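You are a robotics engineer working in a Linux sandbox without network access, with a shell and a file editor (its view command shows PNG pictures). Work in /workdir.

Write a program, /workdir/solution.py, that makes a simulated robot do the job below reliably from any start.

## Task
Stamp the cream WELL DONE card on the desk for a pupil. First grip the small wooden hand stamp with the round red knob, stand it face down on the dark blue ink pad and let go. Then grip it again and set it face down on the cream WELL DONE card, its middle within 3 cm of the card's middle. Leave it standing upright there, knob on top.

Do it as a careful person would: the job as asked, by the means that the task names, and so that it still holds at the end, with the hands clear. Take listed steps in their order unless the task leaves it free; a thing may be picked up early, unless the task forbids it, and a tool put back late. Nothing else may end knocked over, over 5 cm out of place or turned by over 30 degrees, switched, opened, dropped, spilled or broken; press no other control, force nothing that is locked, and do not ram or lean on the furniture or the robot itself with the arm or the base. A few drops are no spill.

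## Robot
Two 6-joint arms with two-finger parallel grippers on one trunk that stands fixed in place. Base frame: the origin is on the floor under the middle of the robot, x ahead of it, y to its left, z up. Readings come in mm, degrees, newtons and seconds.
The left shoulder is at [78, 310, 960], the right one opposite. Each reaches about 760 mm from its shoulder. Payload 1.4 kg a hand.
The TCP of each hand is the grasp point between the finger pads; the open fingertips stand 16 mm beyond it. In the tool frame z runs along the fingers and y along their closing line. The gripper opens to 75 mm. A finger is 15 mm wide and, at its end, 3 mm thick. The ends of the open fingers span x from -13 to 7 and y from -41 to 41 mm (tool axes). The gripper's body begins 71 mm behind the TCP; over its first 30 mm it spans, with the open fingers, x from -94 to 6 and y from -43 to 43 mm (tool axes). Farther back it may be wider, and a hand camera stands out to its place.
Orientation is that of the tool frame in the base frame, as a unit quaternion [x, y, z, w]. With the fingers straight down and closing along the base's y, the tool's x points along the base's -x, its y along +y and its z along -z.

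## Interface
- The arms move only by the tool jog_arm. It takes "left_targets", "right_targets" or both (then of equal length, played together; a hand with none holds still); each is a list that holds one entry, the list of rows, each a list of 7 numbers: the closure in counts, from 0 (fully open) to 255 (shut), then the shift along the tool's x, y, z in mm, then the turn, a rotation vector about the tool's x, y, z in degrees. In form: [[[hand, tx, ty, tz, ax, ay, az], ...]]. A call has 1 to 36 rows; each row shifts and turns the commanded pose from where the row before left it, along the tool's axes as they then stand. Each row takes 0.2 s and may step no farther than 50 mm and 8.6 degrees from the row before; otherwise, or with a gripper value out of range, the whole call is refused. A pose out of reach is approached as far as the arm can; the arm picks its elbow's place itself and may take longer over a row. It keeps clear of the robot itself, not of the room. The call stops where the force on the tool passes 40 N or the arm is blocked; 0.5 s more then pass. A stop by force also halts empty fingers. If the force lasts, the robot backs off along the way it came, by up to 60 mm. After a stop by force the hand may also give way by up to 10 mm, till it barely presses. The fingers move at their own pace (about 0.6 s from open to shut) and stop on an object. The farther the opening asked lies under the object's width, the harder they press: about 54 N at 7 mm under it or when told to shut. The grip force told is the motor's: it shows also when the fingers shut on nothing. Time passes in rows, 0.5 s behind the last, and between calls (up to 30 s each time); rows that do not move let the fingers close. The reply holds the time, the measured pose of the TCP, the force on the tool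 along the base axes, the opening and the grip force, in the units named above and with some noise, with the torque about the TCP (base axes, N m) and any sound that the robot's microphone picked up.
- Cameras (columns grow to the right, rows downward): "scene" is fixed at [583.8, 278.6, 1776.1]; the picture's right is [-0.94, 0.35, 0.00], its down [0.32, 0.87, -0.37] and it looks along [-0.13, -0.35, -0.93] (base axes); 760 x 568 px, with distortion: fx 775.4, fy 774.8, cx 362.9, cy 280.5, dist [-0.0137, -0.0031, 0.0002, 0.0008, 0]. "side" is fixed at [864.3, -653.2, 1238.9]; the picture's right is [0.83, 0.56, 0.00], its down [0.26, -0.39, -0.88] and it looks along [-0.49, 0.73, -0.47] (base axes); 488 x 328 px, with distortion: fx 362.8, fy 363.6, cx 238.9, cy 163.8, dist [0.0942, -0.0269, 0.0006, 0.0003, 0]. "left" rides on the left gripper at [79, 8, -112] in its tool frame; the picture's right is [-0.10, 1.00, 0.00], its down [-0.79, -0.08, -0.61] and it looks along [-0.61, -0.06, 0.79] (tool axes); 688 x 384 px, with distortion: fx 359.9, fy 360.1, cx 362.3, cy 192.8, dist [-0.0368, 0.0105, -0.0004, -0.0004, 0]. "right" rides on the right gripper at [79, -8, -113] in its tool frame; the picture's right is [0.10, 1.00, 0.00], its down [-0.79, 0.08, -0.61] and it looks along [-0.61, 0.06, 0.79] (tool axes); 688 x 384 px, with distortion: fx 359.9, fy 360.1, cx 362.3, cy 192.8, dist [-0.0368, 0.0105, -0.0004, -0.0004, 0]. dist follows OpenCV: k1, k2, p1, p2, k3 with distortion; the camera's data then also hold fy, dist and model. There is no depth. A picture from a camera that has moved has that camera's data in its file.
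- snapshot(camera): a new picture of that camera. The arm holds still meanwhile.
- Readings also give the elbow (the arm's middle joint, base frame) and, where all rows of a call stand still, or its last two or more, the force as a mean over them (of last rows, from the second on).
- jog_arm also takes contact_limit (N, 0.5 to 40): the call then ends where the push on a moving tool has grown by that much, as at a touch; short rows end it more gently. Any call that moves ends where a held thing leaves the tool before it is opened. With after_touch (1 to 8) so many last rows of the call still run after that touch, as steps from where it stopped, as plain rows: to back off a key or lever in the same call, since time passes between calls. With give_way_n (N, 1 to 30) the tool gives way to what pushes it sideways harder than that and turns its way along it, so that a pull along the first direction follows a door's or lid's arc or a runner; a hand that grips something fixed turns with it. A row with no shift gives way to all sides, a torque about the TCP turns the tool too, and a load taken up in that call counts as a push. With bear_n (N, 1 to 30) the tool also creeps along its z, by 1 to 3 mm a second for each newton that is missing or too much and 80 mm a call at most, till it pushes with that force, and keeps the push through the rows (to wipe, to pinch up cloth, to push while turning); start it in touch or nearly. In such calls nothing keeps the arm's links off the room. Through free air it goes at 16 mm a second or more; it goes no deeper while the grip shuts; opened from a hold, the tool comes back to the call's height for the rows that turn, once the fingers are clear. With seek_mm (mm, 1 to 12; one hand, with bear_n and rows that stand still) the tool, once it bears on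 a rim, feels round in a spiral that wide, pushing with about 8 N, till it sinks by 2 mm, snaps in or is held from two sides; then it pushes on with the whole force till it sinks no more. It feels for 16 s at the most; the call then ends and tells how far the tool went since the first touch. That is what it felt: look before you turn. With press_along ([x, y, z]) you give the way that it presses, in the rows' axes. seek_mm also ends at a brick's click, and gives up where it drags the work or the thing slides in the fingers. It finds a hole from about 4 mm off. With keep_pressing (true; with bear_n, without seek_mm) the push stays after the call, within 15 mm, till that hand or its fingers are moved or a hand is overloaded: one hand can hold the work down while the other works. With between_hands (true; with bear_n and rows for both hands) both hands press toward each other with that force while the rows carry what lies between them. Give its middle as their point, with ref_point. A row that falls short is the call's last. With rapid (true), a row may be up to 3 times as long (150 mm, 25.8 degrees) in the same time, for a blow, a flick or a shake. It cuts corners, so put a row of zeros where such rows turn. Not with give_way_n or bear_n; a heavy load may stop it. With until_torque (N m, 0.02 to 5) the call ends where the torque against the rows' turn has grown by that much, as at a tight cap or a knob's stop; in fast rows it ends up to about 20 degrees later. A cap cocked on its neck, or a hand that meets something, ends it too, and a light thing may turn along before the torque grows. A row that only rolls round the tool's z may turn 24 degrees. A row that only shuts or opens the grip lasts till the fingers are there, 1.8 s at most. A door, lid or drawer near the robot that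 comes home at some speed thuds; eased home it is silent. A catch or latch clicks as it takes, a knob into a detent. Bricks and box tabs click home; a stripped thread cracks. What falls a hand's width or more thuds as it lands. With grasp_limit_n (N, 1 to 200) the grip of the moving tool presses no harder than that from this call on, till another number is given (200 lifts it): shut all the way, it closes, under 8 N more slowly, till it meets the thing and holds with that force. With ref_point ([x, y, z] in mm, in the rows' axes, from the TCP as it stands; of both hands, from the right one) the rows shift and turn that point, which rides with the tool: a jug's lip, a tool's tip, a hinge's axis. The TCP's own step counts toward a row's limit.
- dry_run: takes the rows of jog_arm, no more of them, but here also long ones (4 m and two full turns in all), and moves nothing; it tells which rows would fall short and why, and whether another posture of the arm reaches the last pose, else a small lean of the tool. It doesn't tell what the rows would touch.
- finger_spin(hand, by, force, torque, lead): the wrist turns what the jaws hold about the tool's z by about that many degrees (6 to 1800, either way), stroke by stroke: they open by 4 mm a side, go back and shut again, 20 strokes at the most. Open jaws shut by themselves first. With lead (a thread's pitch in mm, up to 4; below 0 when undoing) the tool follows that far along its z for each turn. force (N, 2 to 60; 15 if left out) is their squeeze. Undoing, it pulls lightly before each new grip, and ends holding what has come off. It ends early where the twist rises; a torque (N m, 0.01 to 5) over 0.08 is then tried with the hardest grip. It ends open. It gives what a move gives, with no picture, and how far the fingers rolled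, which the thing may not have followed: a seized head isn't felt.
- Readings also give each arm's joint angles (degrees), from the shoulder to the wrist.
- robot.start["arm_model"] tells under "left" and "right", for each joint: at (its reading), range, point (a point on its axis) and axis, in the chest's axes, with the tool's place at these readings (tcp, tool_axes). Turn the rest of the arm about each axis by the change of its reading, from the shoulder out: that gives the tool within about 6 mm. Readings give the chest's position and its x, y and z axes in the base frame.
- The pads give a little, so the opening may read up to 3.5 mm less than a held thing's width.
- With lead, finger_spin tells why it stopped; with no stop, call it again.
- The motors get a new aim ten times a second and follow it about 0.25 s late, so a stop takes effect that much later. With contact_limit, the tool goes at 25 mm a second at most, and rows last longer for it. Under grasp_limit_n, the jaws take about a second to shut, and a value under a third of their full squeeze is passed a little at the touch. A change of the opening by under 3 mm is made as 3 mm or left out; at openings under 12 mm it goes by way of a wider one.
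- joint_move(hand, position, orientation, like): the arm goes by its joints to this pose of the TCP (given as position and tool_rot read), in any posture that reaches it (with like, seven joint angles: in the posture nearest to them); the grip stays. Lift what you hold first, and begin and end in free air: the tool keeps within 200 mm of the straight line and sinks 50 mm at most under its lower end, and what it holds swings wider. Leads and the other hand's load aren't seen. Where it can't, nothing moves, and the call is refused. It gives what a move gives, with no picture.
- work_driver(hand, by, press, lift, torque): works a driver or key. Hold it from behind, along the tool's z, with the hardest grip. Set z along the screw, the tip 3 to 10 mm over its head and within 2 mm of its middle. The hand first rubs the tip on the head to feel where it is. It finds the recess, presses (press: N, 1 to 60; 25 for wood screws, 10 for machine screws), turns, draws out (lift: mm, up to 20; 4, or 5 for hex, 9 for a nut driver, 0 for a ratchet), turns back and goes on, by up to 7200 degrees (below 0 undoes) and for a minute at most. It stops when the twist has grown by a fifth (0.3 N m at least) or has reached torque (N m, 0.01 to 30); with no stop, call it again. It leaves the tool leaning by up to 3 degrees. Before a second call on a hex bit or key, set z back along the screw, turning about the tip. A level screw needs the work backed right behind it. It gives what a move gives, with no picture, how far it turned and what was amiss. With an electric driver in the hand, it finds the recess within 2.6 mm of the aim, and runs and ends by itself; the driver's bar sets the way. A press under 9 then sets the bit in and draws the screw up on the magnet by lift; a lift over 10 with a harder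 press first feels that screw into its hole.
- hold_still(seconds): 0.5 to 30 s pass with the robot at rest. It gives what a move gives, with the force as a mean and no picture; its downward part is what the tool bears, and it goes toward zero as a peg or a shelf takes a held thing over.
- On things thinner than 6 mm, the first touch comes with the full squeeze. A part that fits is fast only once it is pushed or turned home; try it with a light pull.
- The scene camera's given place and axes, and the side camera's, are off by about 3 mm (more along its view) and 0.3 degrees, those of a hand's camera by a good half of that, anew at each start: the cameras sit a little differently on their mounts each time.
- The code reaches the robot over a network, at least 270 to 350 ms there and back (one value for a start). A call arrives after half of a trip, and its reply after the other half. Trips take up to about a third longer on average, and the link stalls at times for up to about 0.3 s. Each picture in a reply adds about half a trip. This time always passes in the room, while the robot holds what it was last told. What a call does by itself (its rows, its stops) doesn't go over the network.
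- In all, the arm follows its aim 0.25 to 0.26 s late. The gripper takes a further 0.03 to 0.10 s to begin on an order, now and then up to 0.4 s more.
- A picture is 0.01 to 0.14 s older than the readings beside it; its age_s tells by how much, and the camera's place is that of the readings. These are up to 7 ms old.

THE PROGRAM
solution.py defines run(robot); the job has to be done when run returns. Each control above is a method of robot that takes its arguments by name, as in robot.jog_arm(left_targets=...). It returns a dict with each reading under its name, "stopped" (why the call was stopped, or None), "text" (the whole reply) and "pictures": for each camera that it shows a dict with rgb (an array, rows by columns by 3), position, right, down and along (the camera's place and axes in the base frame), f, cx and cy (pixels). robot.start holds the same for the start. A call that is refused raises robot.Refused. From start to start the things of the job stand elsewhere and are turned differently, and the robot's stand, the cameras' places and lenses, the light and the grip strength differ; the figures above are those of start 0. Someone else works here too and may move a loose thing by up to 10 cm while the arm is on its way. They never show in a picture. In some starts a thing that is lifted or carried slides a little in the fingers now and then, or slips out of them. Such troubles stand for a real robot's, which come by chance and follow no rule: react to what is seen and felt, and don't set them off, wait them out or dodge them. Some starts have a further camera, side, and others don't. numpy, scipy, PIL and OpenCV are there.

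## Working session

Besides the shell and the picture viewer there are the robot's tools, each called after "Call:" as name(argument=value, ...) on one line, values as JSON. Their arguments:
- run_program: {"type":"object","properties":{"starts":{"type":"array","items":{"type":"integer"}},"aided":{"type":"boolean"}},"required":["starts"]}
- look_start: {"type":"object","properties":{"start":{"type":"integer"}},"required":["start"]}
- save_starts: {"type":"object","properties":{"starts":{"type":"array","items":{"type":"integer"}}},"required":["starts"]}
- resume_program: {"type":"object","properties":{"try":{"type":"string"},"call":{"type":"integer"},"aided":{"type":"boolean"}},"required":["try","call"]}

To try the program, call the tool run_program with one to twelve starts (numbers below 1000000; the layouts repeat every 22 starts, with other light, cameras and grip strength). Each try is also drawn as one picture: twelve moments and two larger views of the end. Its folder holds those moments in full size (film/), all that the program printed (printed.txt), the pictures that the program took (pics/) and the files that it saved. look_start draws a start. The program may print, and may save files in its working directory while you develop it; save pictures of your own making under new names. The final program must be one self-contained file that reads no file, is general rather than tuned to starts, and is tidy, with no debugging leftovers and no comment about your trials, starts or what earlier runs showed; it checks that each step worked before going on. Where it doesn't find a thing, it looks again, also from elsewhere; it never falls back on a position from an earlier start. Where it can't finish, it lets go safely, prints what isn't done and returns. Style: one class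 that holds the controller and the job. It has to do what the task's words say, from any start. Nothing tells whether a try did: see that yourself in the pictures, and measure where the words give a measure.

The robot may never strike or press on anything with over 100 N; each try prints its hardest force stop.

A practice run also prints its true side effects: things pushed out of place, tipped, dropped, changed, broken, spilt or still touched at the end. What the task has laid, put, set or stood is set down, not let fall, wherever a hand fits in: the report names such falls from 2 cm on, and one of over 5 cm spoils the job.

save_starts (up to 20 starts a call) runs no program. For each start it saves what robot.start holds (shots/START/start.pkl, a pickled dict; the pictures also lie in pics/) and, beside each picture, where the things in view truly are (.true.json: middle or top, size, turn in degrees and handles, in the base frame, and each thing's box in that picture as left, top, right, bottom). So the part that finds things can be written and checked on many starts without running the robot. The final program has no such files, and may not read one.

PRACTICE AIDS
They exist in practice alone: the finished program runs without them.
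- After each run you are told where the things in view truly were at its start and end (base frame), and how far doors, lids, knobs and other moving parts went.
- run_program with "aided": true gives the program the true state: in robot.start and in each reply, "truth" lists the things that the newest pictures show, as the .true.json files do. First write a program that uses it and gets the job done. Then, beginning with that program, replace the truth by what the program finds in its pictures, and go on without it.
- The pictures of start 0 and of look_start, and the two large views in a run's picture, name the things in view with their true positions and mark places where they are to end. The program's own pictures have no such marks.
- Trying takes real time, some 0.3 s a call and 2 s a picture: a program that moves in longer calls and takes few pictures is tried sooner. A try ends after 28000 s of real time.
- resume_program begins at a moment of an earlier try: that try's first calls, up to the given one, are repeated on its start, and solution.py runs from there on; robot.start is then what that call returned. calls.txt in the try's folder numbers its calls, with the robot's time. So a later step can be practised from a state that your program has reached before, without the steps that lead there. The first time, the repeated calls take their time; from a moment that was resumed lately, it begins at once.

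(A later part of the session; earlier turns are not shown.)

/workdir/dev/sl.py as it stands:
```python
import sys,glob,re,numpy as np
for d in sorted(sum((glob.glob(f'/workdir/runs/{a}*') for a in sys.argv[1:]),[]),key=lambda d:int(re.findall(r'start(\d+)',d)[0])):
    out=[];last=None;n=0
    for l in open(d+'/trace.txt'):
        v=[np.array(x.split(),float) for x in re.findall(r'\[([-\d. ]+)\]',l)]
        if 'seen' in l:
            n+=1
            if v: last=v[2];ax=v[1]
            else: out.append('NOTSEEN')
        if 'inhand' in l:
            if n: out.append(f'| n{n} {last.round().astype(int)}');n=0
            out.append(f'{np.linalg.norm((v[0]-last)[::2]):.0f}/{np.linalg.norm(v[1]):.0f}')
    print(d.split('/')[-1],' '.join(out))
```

Call:
run_program(starts=[15,17,19,22,23,24,25,26,27,28], aided=true)

```text
start 15: the program ran to its end; ended at 126 s after 77 calls; force stops 0; side effects: none; picture: runs/014_start15/film.png
truly, at the start (base frame, mm): marking stamp middle [676.0, 99.0, 782.0], turned -118.0 degrees; ink pad middle [604.0, -176.0, 756.0], turned 103.0 degrees; award card middle [503.0, -19.0, 751.0], turned 72.0 degrees; specimen slide middle [415.0, 490.0, 751.0], turned -87.0 degrees; specimen slide middle [465.0, 490.0, 751.0], turned -86.0 degrees; specimen slide middle [515.0, 490.0, 751.0], turned -87.0 degrees; recipe card in a pouch middle [430.0, 660.0, 751.0], turned -90.0 degrees; rechargeable battery middle [535.0, 340.0, 757.0], turned -2.0 degrees; teaching clock minute hand middle [516.0, -430.0, 899.0], turned to -0.0 degrees (shut 0.0, open 360.0); rechargeable battery middle [535.0, 308.0, 757.0], turned -5.0 degrees; teaching clock hour hand middle [522.0, -430.0, 887.0], turned to 0.0 degrees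 (shut 0.0, open 360.0); rechargeable battery middle [535.0, 276.0, 757.0], turned -3.0 degrees; teaching clock middle [535.0, -430.0, 857.0], turned -90.0 degrees; rechargeable battery middle [535.0, 244.0, 757.0], turned -2.0 degrees; microscope lamp switch middle [630.0, 435.0, 784.0], turned to 0.0 degrees (shut 0.0, open 24.0); recipe card in a pouch middle [535.0, 660.0, 751.0], turned -90.0 degrees
truly, at the end (base frame, mm): marking stamp middle [505.0, -21.0, 783.0], turned -132.0 degrees; ink pad middle [604.0, -176.0, 756.0], turned 103.0 degrees; award card middle [507.0, -17.0, 751.0], turned 72.0 degrees; teaching clock minute hand middle [516.0, -430.0, 899.0], turned to -0.0 degrees (shut 0.0, open 360.0); teaching clock hour hand middle [522.0, -430.0, 887.0], turned to 0.0 degrees (shut 0.0, open 360.0); teaching clock middle [535.0, -430.0, 857.0], turned -90.0 degrees; specimen slide middle [415.0, 490.0, 751.0], turned -87.0 degrees; specimen slide middle [465.0, 490.0, 751.0], turned -86.0 degrees; rechargeable battery middle [535.0, 340.0, 757.0], turned -2.0 degrees; rechargeable battery middle [535.0, 308.0, 757.0], turned -5.0 degrees; rechargeable battery middle [535.0, 276.0, 757.0], turned -3.0 degrees; rechargeable battery middle [535.0, 244.0, 757.0], turned -2.0 degrees; specimen slide middle [515.0, 490.0, 751.0], turned -87.0 degrees; microscope lamp switch middle [630.0, 435.0, 784.0], turned to 0.0 degrees (shut 0.0, open 24.0); recipe card in a pouch middle [430.0, 660.0, 751.0], turned -90.0 degrees; second charger spring contact middle [659.0, 257.0, 772.0], slid to -0.0 (shut 0.0, open 5.0)
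truly, parts that move: teaching clock minute hand turns from 0 (shut) to 360 (open) degrees: -0 at the start, -0 to -0 on the way, -0 at the end; teaching clock hour hand turns from 0 (shut) to 360 (open) degrees: 0 at the start, 0 to 0 on the way, 0 at the end; microscope lamp switch turns from 0 (shut) to 24 (open) degrees: 0 at the start, 0 to 0 on the way, 0 at the end; first charger spring contact slides from 0 (shut) to 5 (open) mm: -0 at the start, -0 to -0 on the way, -0 at the end; rock drawer slides from 0 (shut) to 336 (open) mm: 0 at the start, 0 to 0 on the way, 0 at the end; second charger spring contact slides from 0 (shut) to 5 (open) mm: -0 at the start, -0 to -0 on the way, -0 at the end; globe ball turns from 0 (shut) to 360 (open) degrees: 0 at the start, 0 to 0 on the way, 0 at the end
Done: the stamp was inked and stands upright on the card.

start 17: the program ran to its end; ended at 111 s after 60 calls; force stops 0; side effects: none; picture: runs/014_start17/film.png
truly, at the start (base frame, mm): marking stamp middle [709.0, 188.0, 782.0], turned 100.0 degrees; ink pad middle [640.0, -72.0, 756.0], turned 50.0 degrees; award card middle [571.0, 106.0, 751.0], turned -43.0 degrees; specimen slide middle [465.0, 540.0, 751.0], turned -87.0 degrees; specimen slide middle [515.0, 540.0, 751.0], turned -86.0 degrees; teaching clock minute hand middle [566.0, -380.0, 899.0], turned to -0.0 degrees (shut 0.0, open 360.0); teaching clock hour hand middle [572.0, -380.0, 887.0], turned to 0.0 degrees (shut 0.0, open 360.0); recipe card in a pouch middle [480.0, 710.0, 751.0], turned -90.0 degrees; specimen slide middle [565.0, 540.0, 751.0], turned -87.0 degrees; teaching clock middle [585.0, -380.0, 857.0], turned -90.0 degrees; rechargeable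 battery middle [585.0, 390.0, 757.0], turned -2.0 degrees; rechargeable battery middle [585.0, 358.0, 757.0], turned -5.0 degrees; rock drawer middle [599.0, -80.0, 645.0], slid to 0.0 (shut 0.0, open 336.0); rechargeable battery middle [585.0, 326.0, 757.0], turned -3.0 degrees
truly, at the end (base frame, mm): marking stamp middle [572.0, 107.0, 783.0], turned 96.0 degrees; ink pad middle [641.0, -73.0, 756.0], turned 50.0 degrees; award card middle [574.0, 108.0, 751.0], turned -43.0 degrees; teaching clock minute hand middle [566.0, -380.0, 899.0], turned to -0.0 degrees (shut 0.0, open 360.0); teaching clock hour hand middle [572.0, -380.0, 887.0], turned to 0.0 degrees (shut 0.0, open 360.0); teaching clock middle [585.0, -380.0, 857.0], turned -90.0 degrees; specimen slide middle [465.0, 540.0, 751.0], turned -87.0 degrees; rechargeable battery middle [585.0, 326.0, 757.0], turned -3.0 degrees; rechargeable battery middle [585.0, 358.0, 757.0], turned -5.0 degrees; rechargeable battery middle [585.0, 294.0, 757.0], turned -2.0 degrees; rechargeable battery middle [585.0, 390.0, 757.0], turned -2.0 degrees; specimen slide middle [515.0, 540.0, 751.0], turned -86.0 degrees; specimen slide middle [565.0, 540.0, 751.0], turned -87.0 degrees
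truly, parts that move: teaching clock minute hand turns from 0 (shut) to 360 (open) degrees: -0 at the start, -0 to -0 on the way, -0 at the end; teaching clock hour hand turns from 0 (shut) to 360 (open) degrees: 0 at the start, 0 to 0 on the way, 0 at the end; rock drawer slides from 0 (shut) to 336 (open) mm: 0 at the start, 0 to 0 on the way, 0 at the end; second charger spring contact slides from 0 (shut) to 5 (open) mm: -0 at the start, -0 to -0 on the way, -0 at the end; first charger spring contact slides from 0 (shut) to 5 (open) mm: -0 at the start, -0 to -0 on the way, -0 at the end; microscope lamp switch turns from 0 (shut) to 24 (open) degrees: 0 at the start, 0 to 0 on the way, 0 at the end; globe ball turns from 0 (shut) to 360 (open) degrees: 0 at the start, 0 to 0 on the way, 0 at the end
Done: the stamp was inked and stands upright on the card.

start 19: the program ran to its end; ended at 86 s after 49 calls; force stops 0; side effects: none; picture: runs/014_start19/film.png
truly, at the start (base frame, mm): marking stamp middle [616.0, 171.0, 782.0], turned 141.0 degrees; ink pad middle [609.0, -92.0, 756.0], turned -161.0 degrees; award card middle [545.0, 52.0, 751.0], turned -161.0 degrees; rechargeable battery middle [585.0, 294.0, 757.0], turned -2.0 degrees; rechargeable battery middle [585.0, 326.0, 757.0], turned -3.0 degrees; rechargeable battery middle [585.0, 358.0, 757.0], turned -5.0 degrees; rechargeable battery middle [585.0, 390.0, 757.0], turned -2.0 degrees; specimen slide middle [465.0, 540.0, 751.0], turned -87.0 degrees; second charger spring contact middle [709.0, 307.0, 772.0], slid to -0.0 (shut 0.0, open 5.0); specimen slide middle [515.0, 540.0, 751.0], turned -86.0 degrees; first charger spring contact middle [709.0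, 353.0, 772.0], slid to -0.0 (shut 0.0, open 5.0); teaching clock minute hand middle [566.0, -380.0, 899.0], turned to -0.0 degrees (shut 0.0, open 360.0)
truly, at the end (base frame, mm): marking stamp middle [550.0, 48.0, 783.0], turned 133.0 degrees; ink pad middle [610.0, -92.0, 756.0], turned -160.0 degrees; award card middle [547.0, 54.0, 751.0], turned -161.0 degrees; teaching clock minute hand middle [566.0, -380.0, 899.0], turned to -0.0 degrees (shut 0.0, open 360.0); teaching clock hour hand middle [572.0, -380.0, 887.0], turned to 0.0 degrees (shut 0.0, open 360.0); teaching clock middle [585.0, -380.0, 857.0], turned -90.0 degrees; specimen slide middle [465.0, 540.0, 751.0], turned -87.0 degrees; rechargeable battery middle [585.0, 326.0, 757.0], turned -3.0 degrees; rechargeable battery middle [585.0, 358.0, 757.0], turned -5.0 degrees; rechargeable battery middle [585.0, 294.0, 757.0], turned -2.0 degrees; rechargeable battery middle [585.0, 390.0, 757.0], turned -2.0 degrees; specimen slide middle [515.0, 540.0, 751.0], turned -86.0 degrees; specimen slide middle [565.0, 540.0, 751.0], turned -87.0 degrees
truly, parts that move: second charger spring contact slides from 0 (shut) to 5 (open) mm: -0 at the start, -0 to -0 on the way, -0 at the end; first charger spring contact slides from 0 (shut) to 5 (open) mm: -0 at the start, -0 to -0 on the way, -0 at the end; teaching clock minute hand turns from 0 (shut) to 360 (open) degrees: -0 at the start, -0 to -0 on the way, -0 at the end; teaching clock hour hand turns from 0 (shut) to 360 (open) degrees: 0 at the start, 0 to 0 on the way, 0 at the end; microscope lamp switch turns from 0 (shut) to 24 (open) degrees: 0 at the start, 0 to 0 on the way, 0 at the end; rock drawer slides from 0 (shut) to 336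 (open) mm: 0 at the start, 0 to 0 on the way, 0 at the end; globe ball turns from 0 (shut) to 360 (open) degrees: 0 at the start, 0 to 0 on the way, 0 at the end
Done: the stamp was inked and stands upright on the card.

start 22: the program ran to its end; ended at 87 s after 49 calls; force stops 0; side effects: none; picture: runs/014_start22/film.png
truly, at the start (base frame, mm): marking stamp middle [524.0, 88.0, 782.0], turned 170.0 degrees; ink pad middle [662.0, -234.0, 756.0], turned 65.0 degrees; award card middle [646.0, -21.0, 751.0], turned -92.0 degrees; specimen slide middle [465.0, 490.0, 751.0], turned -87.0 degrees; specimen slide middle [515.0, 490.0, 751.0], turned -86.0 degrees; specimen slide middle [565.0, 490.0, 751.0], turned -87.0 degrees; recipe card in a pouch middle [480.0, 660.0, 751.0], turned -90.0 degrees; rechargeable battery middle [585.0, 340.0, 757.0], turned -2.0 degrees; rechargeable battery middle [585.0, 308.0, 757.0], turned -5.0 degrees; teaching clock minute hand middle [566.0, -430.0, 899.0], turned to -0.0 degrees (shut 0.0, open 360.0); rechargeable battery middle [585.0, 276.0, 757.0], turned -3.0 degrees; teaching clock hour hand middle [572.0, -430.0, 887.0], turned to 0.0 degrees (shut 0.0, open 360.0); rechargeable battery middle [585.0, 244.0, 757.0], turned -2.0 degrees; teaching clock middle [585.0, -430.0, 857.0], turned -90.0 degrees; recipe card in a pouch middle [585.0, 660.0, 751.0], turned -90.0 degrees; microscope lamp switch middle [680.0, 435.0, 784.0], turned to 0.0 degrees (shut 0.0, open 24.0)
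truly, at the end (base frame, mm): marking stamp middle [655.0, -8.0, 783.0], turned 154.0 degrees; ink pad middle [663.0, -234.0, 756.0], turned 66.0 degrees; award card middle [648.0, -16.0, 751.0], turned -94.0 degrees; teaching clock minute hand middle [566.0, -430.0, 899.0], turned to -0.0 degrees (shut 0.0, open 360.0); teaching clock hour hand middle [572.0, -430.0, 887.0], turned to 0.0 degrees (shut 0.0, open 360.0); specimen slide middle [465.0, 490.0, 751.0], turned -87.0 degrees; teaching clock middle [585.0, -430.0, 857.0], turned -90.0 degrees; specimen slide middle [515.0, 490.0, 751.0], turned -86.0 degrees; rechargeable battery middle [585.0, 340.0, 757.0], turned -2.0 degrees; rechargeable battery middle [585.0, 308.0, 757.0], turned -5.0 degrees; rechargeable battery middle [585.0, 276.0, 757.0], turned -3.0 degrees; rechargeable battery middle [585.0, 244.0, 757.0], turned -2.0 degrees; specimen slide middle [565.0, 490.0, 751.0], turned -87.0 degrees
truly, parts that move: teaching clock minute hand turns from 0 (shut) to 360 (open) degrees: -0 at the start, -0 to -0 on the way, -0 at the end; teaching clock hour hand turns from 0 (shut) to 360 (open) degrees: 0 at the start, 0 to 0 on the way, 0 at the end; microscope lamp switch turns from 0 (shut) to 24 (open) degrees: 0 at the start, 0 to 0 on the way, 0 at the end; rock drawer slides from 0 (shut) to 336 (open) mm: 0 at the start, 0 to 0 on the way, 0 at the end; second charger spring contact slides from 0 (shut) to 5 (open) mm: -0 at the start, -0 to -0 on the way, -0 at the end; first charger spring contact slides from 0 (shut) to 5 (open) mm: -0 at the start, -0 to -0 on the way, -0 at the end; globe ball turns from 0 (shut) to 360 (open) degrees: 0 at the start, 0 to 0 on the way, 0 at the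 end
Done: the stamp was inked and stands upright on the card.

start 23: the program ran to its end; ended at 86 s after 49 calls; force stops 0; side effects: none; picture: runs/014_start23/film.png
truly, at the start (base frame, mm): marking stamp middle [563.0, 144.0, 782.0], turned -4.0 degrees; ink pad middle [514.0, -134.0, 756.0], turned 21.0 degrees; award card middle [498.0, -2.0, 751.0], turned -83.0 degrees; specimen slide middle [365.0, 490.0, 751.0], turned -87.0 degrees; specimen slide middle [415.0, 490.0, 751.0], turned -86.0 degrees; specimen slide middle [465.0, 490.0, 751.0], turned -87.0 degrees; recipe card in a pouch middle [380.0, 660.0, 751.0], turned -90.0 degrees; rechargeable battery middle [485.0, 340.0, 757.0], turned -2.0 degrees; rechargeable battery middle [485.0, 308.0, 757.0], turned -5.0 degrees; teaching clock minute hand middle [466.0, -430.0, 899.0], turned to -0.0 degrees (shut 0.0, open 360.0); teaching clock hour hand middle [472.0, -430.0, 887.0], turned to 0.0 degrees (shut 0.0, open 360.0); rechargeable battery middle [485.0, 276.0, 757.0], turned -3.0 degrees; recipe card in a pouch middle [485.0, 660.0, 751.0], turned -90.0 degrees; microscope lamp switch middle [580.0, 435.0, 784.0], turned to 0.0 degrees (shut 0.0, open 24.0); rechargeable battery middle [485.0, 244.0, 757.0], turned -2.0 degrees; teaching clock middle [485.0, -430.0, 857.0], turned -90.0 degrees
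truly, at the end (base frame, mm): marking stamp middle [504.0, -3.0, 783.0], turned -16.0 degrees; ink pad middle [515.0, -134.0, 756.0], turned 21.0 degrees; award card middle [501.0, 0.0, 751.0], turned -83.0 degrees; teaching clock minute hand middle [466.0, -430.0, 899.0], turned to -0.0 degrees (shut 0.0, open 360.0); teaching clock hour hand middle [472.0, -430.0, 887.0], turned to 0.0 degrees (shut 0.0, open 360.0); teaching clock middle [485.0, -430.0, 857.0], turned -90.0 degrees; specimen slide middle [365.0, 490.0, 751.0], turned -87.0 degrees; rechargeable battery middle [485.0, 340.0, 757.0], turned -2.0 degrees; rechargeable battery middle [485.0, 308.0, 757.0], turned -5.0 degrees; rechargeable battery middle [485.0, 276.0, 757.0], turned -3.0 degrees; specimen slide middle [415.0, 490.0, 751.0], turned -86.0 degrees; rechargeable battery middle [485.0, 244.0, 757.0], turned -2.0 degrees; specimen slide middle [465.0, 490.0, 751.0], turned -87.0 degrees; microscope lamp switch middle [580.0, 435.0, 784.0], turned to 0.0 degrees (shut 0.0, open 24.0); first charger spring contact middle [609.0, 303.0, 772.0], slid to -0.0 (shut 0.0, open 5.0); recipe card in a pouch middle [380.0, 660.0, 751.0], turned -90.0 degrees
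truly, parts that move: teaching clock minute hand turns from 0 (shut) to 360 (open) degrees: -0 at the start, -0 to -0 on the way, -0 at the end; teaching clock hour hand turns from 0 (shut) to 360 (open) degrees: 0 at the start, 0 to 0 on the way, 0 at the end; microscope lamp switch turns from 0 (shut) to 24 (open) degrees: 0 at the start, 0 to 0 on the way, 0 at the end; first charger spring contact slides from 0 (shut) to 5 (open) mm: -0 at the start, -0 to -0 on the way, -0 at the end; microscope stage slides from 0 (shut) to 10 (open) mm: -0 at the start, -0 to -0 on the way, -0 at the end; second charger spring contact slides from 0 (shut) to 5 (open) mm: -0 at the start, -0 to -0 on the way, -0 at the end; rock drawer slides from 0 (shut) to 336 (open) mm: 0 at the start, 0 to 0 on the way, 0 at the end; globe ball turns from 0 (shut) to 360 (open) degrees: 0 at the start, 0 to 0 on the way, 0 at the end
Done: the stamp was inked and stands upright on the card.

start 24: the program ran to its end; ended at 90 s after 55 calls; force stops 0; side effects: none; picture: runs/014_start24/film.png
truly, at the start (base frame, mm): marking stamp middle [601.0, 35.0, 782.0], turned 172.0 degrees; ink pad middle [560.0, -161.0, 756.0], turned -178.0 degrees; award card middle [570.0, -65.0, 751.0], turned -90.0 degrees; specimen slide middle [415.0, 440.0, 751.0], turned -87.0 degrees; specimen slide middle [465.0, 440.0, 751.0], turned -86.0 degrees; recipe card in a pouch middle [430.0, 610.0, 751.0], turned -90.0 degrees; specimen slide middle [515.0, 440.0, 751.0], turned -87.0 degrees; teaching clock minute hand middle [516.0, -480.0, 899.0], turned to -0.0 degrees (shut 0.0, open 360.0); teaching clock hour hand middle [522.0, -480.0, 887.0], turned to 0.0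 degrees (shut 0.0, open 360.0); teaching clock middle [535.0, -480.0, 857.0], turned -90.0 degrees; rechargeable battery middle [535.0, 290.0, 757.0], turned -2.0 degrees; recipe card in a pouch middle [535.0, 610.0, 751.0], turned -90.0 degrees; rechargeable battery middle [535.0, 258.0, 757.0], turned -5.0 degrees; rock drawer middle [549.0, -180.0, 645.0], slid to 0.0 (shut 0.0, open 336.0); rechargeable battery middle [535.0, 226.0, 757.0], turned -3.0 degrees; microscope lamp switch middle [630.0, 385.0, 784.0], turned to 0.0 degrees (shut 0.0, open 24.0)
truly, at the end (base frame, mm): marking stamp middle [574.0, -71.0, 783.0], turned 162.0 degrees; ink pad middle [560.0, -162.0, 756.0], turned -178.0 degrees; award card middle [571.0, -64.0, 751.0], turned -90.0 degrees; teaching clock minute hand middle [516.0, -480.0, 899.0], turned to -0.0 degrees (shut 0.0, open 360.0); specimen slide middle [415.0, 440.0, 751.0], turned -87.0 degrees; teaching clock hour hand middle [522.0, -480.0, 887.0], turned to 0.0 degrees (shut 0.0, open 360.0); specimen slide middle [465.0, 440.0, 751.0], turned -86.0 degrees; teaching clock middle [535.0, -480.0, 857.0], turned -90.0 degrees; rechargeable battery middle [535.0, 290.0, 757.0], turned -2.0 degrees; specimen slide middle [515.0, 440.0, 751.0], turned -87.0 degrees; rechargeable battery middle [535.0, 258.0, 757.0], turned -5.0 degrees; rechargeable battery middle [535.0, 226.0, 757.0], turned -3.0 degrees; rechargeable battery middle [535.0, 194.0, 757.0], turned -2.0 degrees; recipe card in a pouch middle [430.0, 610.0, 751.0], turned -90.0 degrees; microscope lamp switch middle [630.0, 385.0, 784.0], turned to 0.0 degrees (shut 0.0, open 24.0); first charger spring contact middle [659.0, 253.0, 772.0], slid to -0.0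 (shut 0.0, open 5.0)
truly, parts that move: teaching clock minute hand turns from 0 (shut) to 360 (open) degrees: -0 at the start, -0 to -0 on the way, -0 at the end; teaching clock hour hand turns from 0 (shut) to 360 (open) degrees: 0 at the start, 0 to 0 on the way, 0 at the end; rock drawer slides from 0 (shut) to 336 (open) mm: 0 at the start, 0 to 0 on the way, 0 at the end; microscope lamp switch turns from 0 (shut) to 24 (open) degrees: 0 at the start, 0 to 0 on the way, 0 at the end; first charger spring contact slides from 0 (shut) to 5 (open) mm: -0 at the start, -0 to -0 on the way, -0 at the end; second charger spring contact slides from 0 (shut) to 5 (open) mm: -0 at the start, -0 to -0 on the way, -0 at the end
Done: the stamp was inked and stands upright on the card.

start 25: the program ran to its end; ended at 88 s after 50 calls; force stops 0; side effects: none; picture: runs/014_start25/film.png
truly, at the start (base frame, mm): marking stamp middle [683.0, 35.0, 782.0], turned 59.0 degrees; ink pad middle [657.0, -83.0, 756.0], turned -163.0 degrees; award card middle [489.0, -178.0, 751.0], turned -176.0 degrees; rechargeable battery middle [535.0, 194.0, 757.0], turned -2.0 degrees; rechargeable battery middle [535.0, 226.0, 757.0], turned -3.0 degrees; teaching clock minute hand middle [516.0, -480.0, 899.0], turned to -0.0 degrees (shut 0.0, open 360.0); teaching clock hour hand middle [522.0, -480.0, 887.0], turned to 0.0 degrees (shut 0.0, open 360.0); rechargeable battery middle [535.0, 258.0, 757.0], turned -5.0 degrees; rechargeable battery middle [535.0, 290.0, 757.0], turned -2.0 degrees; teaching clock middle [535.0, -480.0, 857.0], turned -90.0 degrees; rock drawer middle [549.0, -180.0, 645.0], slid to 0.0 (shut 0.0, open 336.0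); second charger spring contact middle [659.0, 207.0, 772.0], slid to -0.0 (shut 0.0, open 5.0); specimen slide middle [415.0, 440.0, 751.0], turned -87.0 degrees; first charger spring contact middle [659.0, 253.0, 772.0], slid to -0.0 (shut 0.0, open 5.0); specimen slide middle [465.0, 440.0, 751.0], turned -86.0 degrees; specimen slide middle [515.0, 440.0, 751.0], turned -87.0 degrees
truly, at the end (base frame, mm): marking stamp middle [494.0, -172.0, 783.0], turned 46.0 degrees; ink pad middle [657.0, -83.0, 756.0], turned -163.0 degrees; award card middle [494.0, -177.0, 751.0], turned -176.0 degrees; teaching clock minute hand middle [516.0, -480.0, 899.0], turned to -0.0 degrees (shut 0.0, open 360.0); specimen slide middle [415.0, 440.0, 751.0], turned -87.0 degrees; teaching clock hour hand middle [522.0, -480.0, 887.0], turned to 0.0 degrees (shut 0.0, open 360.0); specimen slide middle [465.0, 440.0, 751.0], turned -86.0 degrees; teaching clock middle [535.0, -480.0, 857.0], turned -90.0 degrees; rechargeable battery middle [535.0, 290.0, 757.0], turned -2.0 degrees; specimen slide middle [515.0, 440.0, 751.0], turned -87.0 degrees; rechargeable battery middle [535.0, 258.0, 757.0], turned -5.0 degrees; rechargeable battery middle [535.0, 226.0, 757.0], turned -3.0 degrees; rechargeable battery middle [535.0, 194.0, 757.0], turned -2.0 degrees; recipe card in a pouch middle [430.0, 610.0, 751.0], turned -90.0 degrees; microscope lamp switch middle [630.0, 385.0, 784.0], turned to 0.0 degrees (shut 0.0, open 24.0); first charger spring contact middle [659.0, 253.0, 772.0], slid to -0.0 (shut 0.0, open 5.0)
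truly, parts that move: teaching clock minute hand turns from 0 (shut) to 360 (open) degrees: -0 at the start, -0 to -0 on the way, -0 at the end; teaching clock hour hand turns from 0 (shut) to 360 (open) degrees: 0 at the start, 0 to 0 on the way, 0 at the end; rock drawer slides from 0 (shut) to 336 (open) mm: 0 at the start, 0 to 0 on the way, 0 at the end; second charger spring contact slides from 0 (shut) to 5 (open) mm: -0 at the start, -0 to -0 on the way, -0 at the end; first charger spring contact slides from 0 (shut) to 5 (open) mm: -0 at the start, -0 to -0 on the way, -0 at the end; microscope lamp switch turns from 0 (shut) to 24 (open) degrees: 0 at the start, 0 to 0 on the way, 0 at the end
Done: the stamp was inked and stands upright on the card.

start 26: the program ran to its end; ended at 90 s after 51 calls; force stops 0; side effects: none; picture: runs/014_start26/film.png
truly, at the start (base frame, mm): marking stamp middle [549.0, 77.0, 782.0], turned 7.0 degrees; ink pad middle [557.0, -208.0, 756.0], turned -33.0 degrees; award card middle [432.0, -23.0, 751.0], turned -27.0 degrees; specimen slide middle [415.0, 490.0, 751.0], turned -87.0 degrees; specimen slide middle [465.0, 490.0, 751.0], turned -86.0 degrees; specimen slide middle [515.0, 490.0, 751.0], turned -87.0 degrees; recipe card in a pouch middle [430.0, 660.0, 751.0], turned -90.0 degrees; rechargeable battery middle [535.0, 340.0, 757.0], turned -2.0 degrees; rechargeable battery middle [535.0, 308.0, 757.0], turned -5.0 degrees; teaching clock minute hand middle [516.0, -430.0, 899.0], turned to -0.0 degrees (shut 0.0, open 360.0); rechargeable battery middle [535.0, 276.0, 757.0], turned -3.0 degrees; teaching clock hour hand middle [522.0, -430.0, 887.0], turned to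 0.0 degrees (shut 0.0, open 360.0); rechargeable battery middle [535.0, 244.0, 757.0], turned -2.0 degrees; microscope lamp switch middle [630.0, 435.0, 784.0], turned to 0.0 degrees (shut 0.0, open 24.0); recipe card in a pouch middle [535.0, 660.0, 751.0], turned -90.0 degrees; teaching clock middle [535.0, -430.0, 857.0], turned -90.0 degrees
truly, at the end (base frame, mm): marking stamp middle [442.0, -23.0, 783.0], turned 5.0 degrees; ink pad middle [558.0, -208.0, 756.0], turned -33.0 degrees; award card middle [434.0, -22.0, 751.0], turned -28.0 degrees; teaching clock minute hand middle [516.0, -430.0, 899.0], turned to -0.0 degrees (shut 0.0, open 360.0); teaching clock hour hand middle [522.0, -430.0, 887.0], turned to 0.0 degrees (shut 0.0, open 360.0); teaching clock middle [535.0, -430.0, 857.0], turned -90.0 degrees; specimen slide middle [415.0, 490.0, 751.0], turned -87.0 degrees; specimen slide middle [465.0, 490.0, 751.0], turned -86.0 degrees; rechargeable battery middle [535.0, 340.0, 757.0], turned -2.0 degrees; rechargeable battery middle [535.0, 308.0, 757.0], turned -5.0 degrees; rechargeable battery middle [535.0, 276.0, 757.0], turned -3.0 degrees; rechargeable battery middle [535.0, 244.0, 757.0], turned -2.0 degrees; specimen slide middle [515.0, 490.0, 751.0], turned -87.0 degrees; microscope lamp switch middle [630.0, 435.0, 784.0], turned to 0.0 degrees (shut 0.0, open 24.0); recipe card in a pouch middle [430.0, 660.0, 751.0], turned -90.0 degrees; first charger spring contact middle [659.0, 303.0, 772.0], slid to -0.0 (shut 0.0, open 5.0)
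truly, parts that move: teaching clock minute hand turns from 0 (shut) to 360 (open) degrees: -0 at the start, -0 to -0 on the way, -0 at the end; teaching clock hour hand turns from 0 (shut) to 360 (open) degrees: 0 at the start, 0 to 0 on the way, 0 at the end; microscope lamp switch turns from 0 (shut) to 24 (open) degrees: 0 at the start, 0 to 0 on the way, 0 at the end; first charger spring contact slides from 0 (shut) to 5 (open) mm: -0 at the start, -0 to -0 on the way, -0 at the end; rock drawer slides from 0 (shut) to 336 (open) mm: 0 at the start, 0 to 0 on the way, 0 at the end; second charger spring contact slides from 0 (shut) to 5 (open) mm: -0 at the start, -0 to -0 on the way, -0 at the end; globe ball turns from 0 (shut) to 360 (open) degrees: 0 at the start, 0 to 0 on the way, 0 at the end
Done: the stamp was inked and stands upright on the card.

start 27: the program ran to its end; ended at 114 s after 64 calls; force stops 0; side effects: none; picture: runs/014_start27/film.png
truly, at the start (base frame, mm): marking stamp middle [658.0, 73.0, 782.0], turned -143.0 degrees; ink pad middle [646.0, -172.0, 756.0], turned 27.0 degrees; award card middle [474.0, 38.0, 751.0], turned -115.0 degrees; rechargeable battery middle [535.0, 244.0, 757.0], turned -2.0 degrees; rechargeable battery middle [535.0, 276.0, 757.0], turned -3.0 degrees; rechargeable battery middle [535.0, 308.0, 757.0], turned -5.0 degrees; rechargeable battery middle [535.0, 340.0, 757.0], turned -2.0 degrees; teaching clock minute hand middle [516.0, -430.0, 899.0], turned to -0.0 degrees (shut 0.0, open 360.0); teaching clock hour hand middle [522.0, -430.0, 887.0], turned to 0.0 degrees (shut 0.0, open 360.0); rock drawer middle [549.0, -130.0, 645.0], slid to 0.0 (shut 0.0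, open 336.0); teaching clock middle [535.0, -430.0, 857.0], turned -90.0 degrees; second charger spring contact middle [659.0, 257.0, 772.0], slid to -0.0 (shut 0.0, open 5.0); first charger spring contact middle [659.0, 303.0, 772.0], slid to -0.0 (shut 0.0, open 5.0)
truly, at the end (base frame, mm): marking stamp middle [470.0, 47.0, 783.0], turned -135.0 degrees; ink pad middle [647.0, -172.0, 756.0], turned 26.0 degrees; award card middle [472.0, 43.0, 751.0], turned -117.0 degrees; teaching clock minute hand middle [516.0, -430.0, 899.0], turned to -0.0 degrees (shut 0.0, open 360.0); teaching clock hour hand middle [522.0, -430.0, 887.0], turned to 0.0 degrees (shut 0.0, open 360.0); teaching clock middle [535.0, -430.0, 857.0], turned -90.0 degrees; specimen slide middle [415.0, 490.0, 751.0], turned -87.0 degrees; specimen slide middle [465.0, 490.0, 751.0], turned -86.0 degrees; rechargeable battery middle [535.0, 340.0, 757.0], turned -2.0 degrees; rechargeable battery middle [535.0, 308.0, 757.0], turned -5.0 degrees; rechargeable battery middle [535.0, 276.0, 757.0], turned -3.0 degrees; rechargeable battery middle [535.0, 244.0, 757.0], turned -2.0 degrees; specimen slide middle [515.0, 490.0, 751.0], turned -87.0 degrees; microscope lamp switch middle [630.0, 435.0, 784.0], turned to 0.0 degrees (shut 0.0, open 24.0); recipe card in a pouch middle [430.0, 660.0, 751.0], turned -90.0 degrees; first charger spring contact middle [659.0, 303.0, 772.0], slid to -0.0 (shut 0.0, open 5.0)
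truly, parts that move: teaching clock minute hand turns from 0 (shut) to 360 (open) degrees: -0 at the start, -0 to -0 on the way, -0 at the end; teaching clock hour hand turns from 0 (shut) to 360 (open) degrees: 0 at the start, 0 to 0 on the way, 0 at the end; rock drawer slides from 0 (shut) to 336 (open) mm: 0 at the start, 0 to 0 on the way, 0 at the end; second charger spring contact slides from 0 (shut) to 5 (open) mm: -0 at the start, -0 to -0 on the way, -0 at the end; first charger spring contact slides from 0 (shut) to 5 (open) mm: -0 at the start, -0 to -0 on the way, -0 at the end; microscope lamp switch turns from 0 (shut) to 24 (open) degrees: 0 at the start, 0 to 0 on the way, 0 at the end; globe ball turns from 0 (shut) to 360 (open) degrees: 0 at the start, 0 to 0 on the way, 0 at the end
Done: the stamp was inked and stands upright on the card.

start 28: the program ran to its end; ended at 86 s after 51 calls; force stops 0; side effects: none; picture: runs/014_start28/film.png
truly, at the start (base frame, mm): marking stamp middle [552.0, 111.0, 782.0], turned -150.0 degrees; ink pad middle [447.0, -161.0, 756.0], turned -14.0 degrees; award card middle [394.0, -22.0, 751.0], turned -66.0 degrees; teaching clock minute hand middle [466.0, -430.0, 899.0], turned to -0.0 degrees (shut 0.0, open 360.0); teaching clock hour hand middle [472.0, -430.0, 887.0], turned to 0.0 degrees (shut 0.0, open 360.0); teaching clock middle [485.0, -430.0, 857.0], turned -90.0 degrees; specimen slide middle [365.0, 490.0, 751.0], turned -87.0 degrees; specimen slide middle [415.0, 490.0, 751.0], turned -86.0 degrees; specimen slide middle [465.0, 490.0, 751.0], turned -87.0 degrees; rechargeable battery middle [485.0, 340.0, 757.0], turned -2.0 degrees; recipe card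 in a pouch middle [380.0, 660.0, 751.0], turned -90.0 degrees; rock drawer middle [499.0, -130.0, 645.0], slid to 0.0 (shut 0.0, open 336.0); rechargeable battery middle [485.0, 308.0, 757.0], turned -5.0 degrees; rechargeable battery middle [485.0, 276.0, 757.0], turned -3.0 degrees; microscope lamp switch middle [580.0, 435.0, 784.0], turned to 0.0 degrees (shut 0.0, open 24.0); rechargeable battery middle [485.0, 244.0, 757.0], turned -2.0 degrees
truly, at the end (base frame, mm): marking stamp middle [394.0, -20.0, 783.0], turned -159.0 degrees; ink pad middle [448.0, -162.0, 756.0], turned -14.0 degrees; award card middle [395.0, -21.0, 751.0], turned -66.0 degrees; teaching clock minute hand middle [466.0, -430.0, 899.0], turned to -0.0 degrees (shut 0.0, open 360.0); teaching clock hour hand middle [472.0, -430.0, 887.0], turned to 0.0 degrees (shut 0.0, open 360.0); teaching clock middle [485.0, -430.0, 857.0], turned -90.0 degrees; rechargeable battery middle [485.0, 340.0, 757.0], turned -2.0 degrees; rechargeable battery middle [485.0, 308.0, 757.0], turned -5.0 degrees; rechargeable battery middle [485.0, 276.0, 757.0], turned -3.0 degrees; rechargeable battery middle [485.0, 244.0, 757.0], turned -2.0 degrees; microscope lamp switch middle [580.0, 435.0, 784.0], turned to 0.0 degrees (shut 0.0, open 24.0); first charger spring contact middle [609.0, 303.0, 772.0], slid to -0.0 (shut 0.0, open 5.0); second charger spring contact middle [609.0, 257.0, 772.0], slid to -0.0 (shut 0.0, open 5.0); recipe card in a pouch middle [380.0, 660.0, 751.0], turned -90.0 degrees; microscope stage middle [639.0, 480.0, 824.0], slid to -0.0 (shut 0.0, open 10.0); microscope middle [655.0, 480.0, 902.0], turned -90.0 degrees
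truly, parts that move: teaching clock minute hand turns from 0 (shut) to 360 (open) degrees: -0 at the start, -0 to -0 on the way, -0 at the end; teaching clock hour hand turns from 0 (shut) to 360 (open) degrees: 0 at the start, 0 to 0 on the way, 0 at the end; rock drawer slides from 0 (shut) to 336 (open) mm: 0 at the start, 0 to 0 on the way, 0 at the end; microscope lamp switch turns from 0 (shut) to 24 (open) degrees: 0 at the start, 0 to 0 on the way, 0 at the end; first charger spring contact slides from 0 (shut) to 5 (open) mm: -0 at the start, -0 to -0 on the way, -0 at the end; second charger spring contact slides from 0 (shut) to 5 (open) mm: -0 at the start, -0 to -0 on the way, -0 at the end; globe ball turns from 0 (shut) to 360 (open) degrees: 0 at the start, 0 to 0 on the way, 0 at the end; microscope stage slides from 0 (shut) to 10 (open) mm: -0 at the start, -0 to -0 on the way, -0 at the end
Done: the stamp was inked and stands upright on the card.
```

```bash
cd /workdir && sed -i "s/read()\[-100:\])/read()[-100:].replace('Done: the stamp was inked and stands upright on the card.\\\\n','ok'))/" dev/rep.py && python3 dev/rep.py 014; python3 dev/sl.py 014 | sed -E 's/  */ /g'
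```

```text
014_start15 124s 78 13:gripL g23 t2 | 21:rel hi34 dz1 t2>0 ard125 | 33:gripR g23 t1 | 47:rel hi37 dz0 t1>0 pad14 | 60:gripR g23 t1 | 73:rel hi31 dz0 t0>0 ard4 END 4 0 'ok'
014_start17 110s 61 22:gripL g23 t0 | 34:rel hi32 dz0 t1>0 pad14 | 45:gripR g23 t2 | 57:rel hi35 dz2 t3>0 ard2 END 2 0 'ok'
014_start19 85s 50 10:gripL g23 t1 | 22:rel hi32 dz0 t1>0 pad7 | 33:gripR g23 t1 | 46:rel hi34 dz1 t1>0 ard7 END 7 0 'ok'
014_start22 86s 50 10:gripR g22 t1 | 23:rel hi37 dz0 t1>0 pad4 | 34:gripR g22 t0 | 44:CARD+8 | 46:rel hi32 dz2 t0>0 ard10 | 47:STAMP+5 | 47:CARD+6 END 11 0 'ok'
014_start23 86s 50 10:gripL g23 t1 | 22:rel hi30 dz0 t0>0 pad5 | 33:gripR g23 t0 | 46:rel hi32 dz0 t0>0 ard4 END 4 0 'ok'
014_start24 90s 56 14:gripR g22 t4 | 28:rel hi38 dz1 t4>0 pad18 | 42:gripR g22 t0 | 52:rel hi31 dz1 t1>0 ard8 END 8 0 'ok'
014_start25 88s 51 12:gripR g23 t3 | 22:rel hi34 dz2 t7>0 pad10 | 33:gripR g23 t1 | 47:rel hi35 dz1 t1>0 ard5 END 5 0 'ok'
014_start26 89s 52 10:gripR g22 t0 | 24:rel hi36 dz0 t1>0 pad9 | 35:gripR g22 t1 | 48:rel hi31 dz1 t1>0 ard8 END 8 0 'ok'
014_start27 113s 65 19:gripR g23 t4 | 34:rel hi46 dz2 t5>0 pad1 | 48:gripR g23 t1 | 61:rel hi36 dz1 t2>0 ard4 END 4 0 'ok'
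014_start28 85s 52 12:gripL g23 t1 | 24:rel hi30 dz0 t0>0 pad5 | 35:gripR g23 t1 | 48:rel hi32 dz1 t1>0 ard1 END 1 0 'ok'
014_start15 | n4 [ -6 2 -10] 1/6 1/5 | n4 [ -3 0 -12] 1/3 1/3 1/3 | n4 [ -3 1 -12] 0/4 1/4 1/4
014_start17 | n7 [ -4 3 -11] 1/12 1/12 1/12 | n3 [ -3 0 -14] 2/5 2/6 1/6
014_start19 | n3 [ -5 0 -14] 1/4 1/4 1/5 | n3 [ -4 -2 -15] 0/2 1/2 1/2
014_start22 | n3 [ -7 1 -16] 0/4 1/4 1/3 | n3 [-10 -1 -14] 0/5 1/5 1/5
014_start23 | n3 [ -7 0 -13] 1/1 1/1 2/0 | n3 [ -6 0 -12] 1/6 1/6 1/6
014_start24 | n5 [-10 2 -14] 2/5 1/5 1/5 | n4 [ -8 -1 -10] 1/2 1/3
014_start25 | n4 [ -8 -2 -12] 5/7 5/7 | n3 [ -5 2 -13] 1/2 1/2 1/3
014_start26 | n3 [ -5 -1 -15] 1/1 1/1 1/1 | n3 [ -4 -2 -15] 0/1 1/1 1/1
014_start27 | n6 [-2 -3 -9] 3/7 3/7 3/7 | n4 [ -4 0 -11] 1/3 1/3 1/2
014_start28 | n4 [ -6 -1 -13] 1/3 1/3 1/3 | n3 [ -5 0 -12] 0/2 1/3 1/3
```

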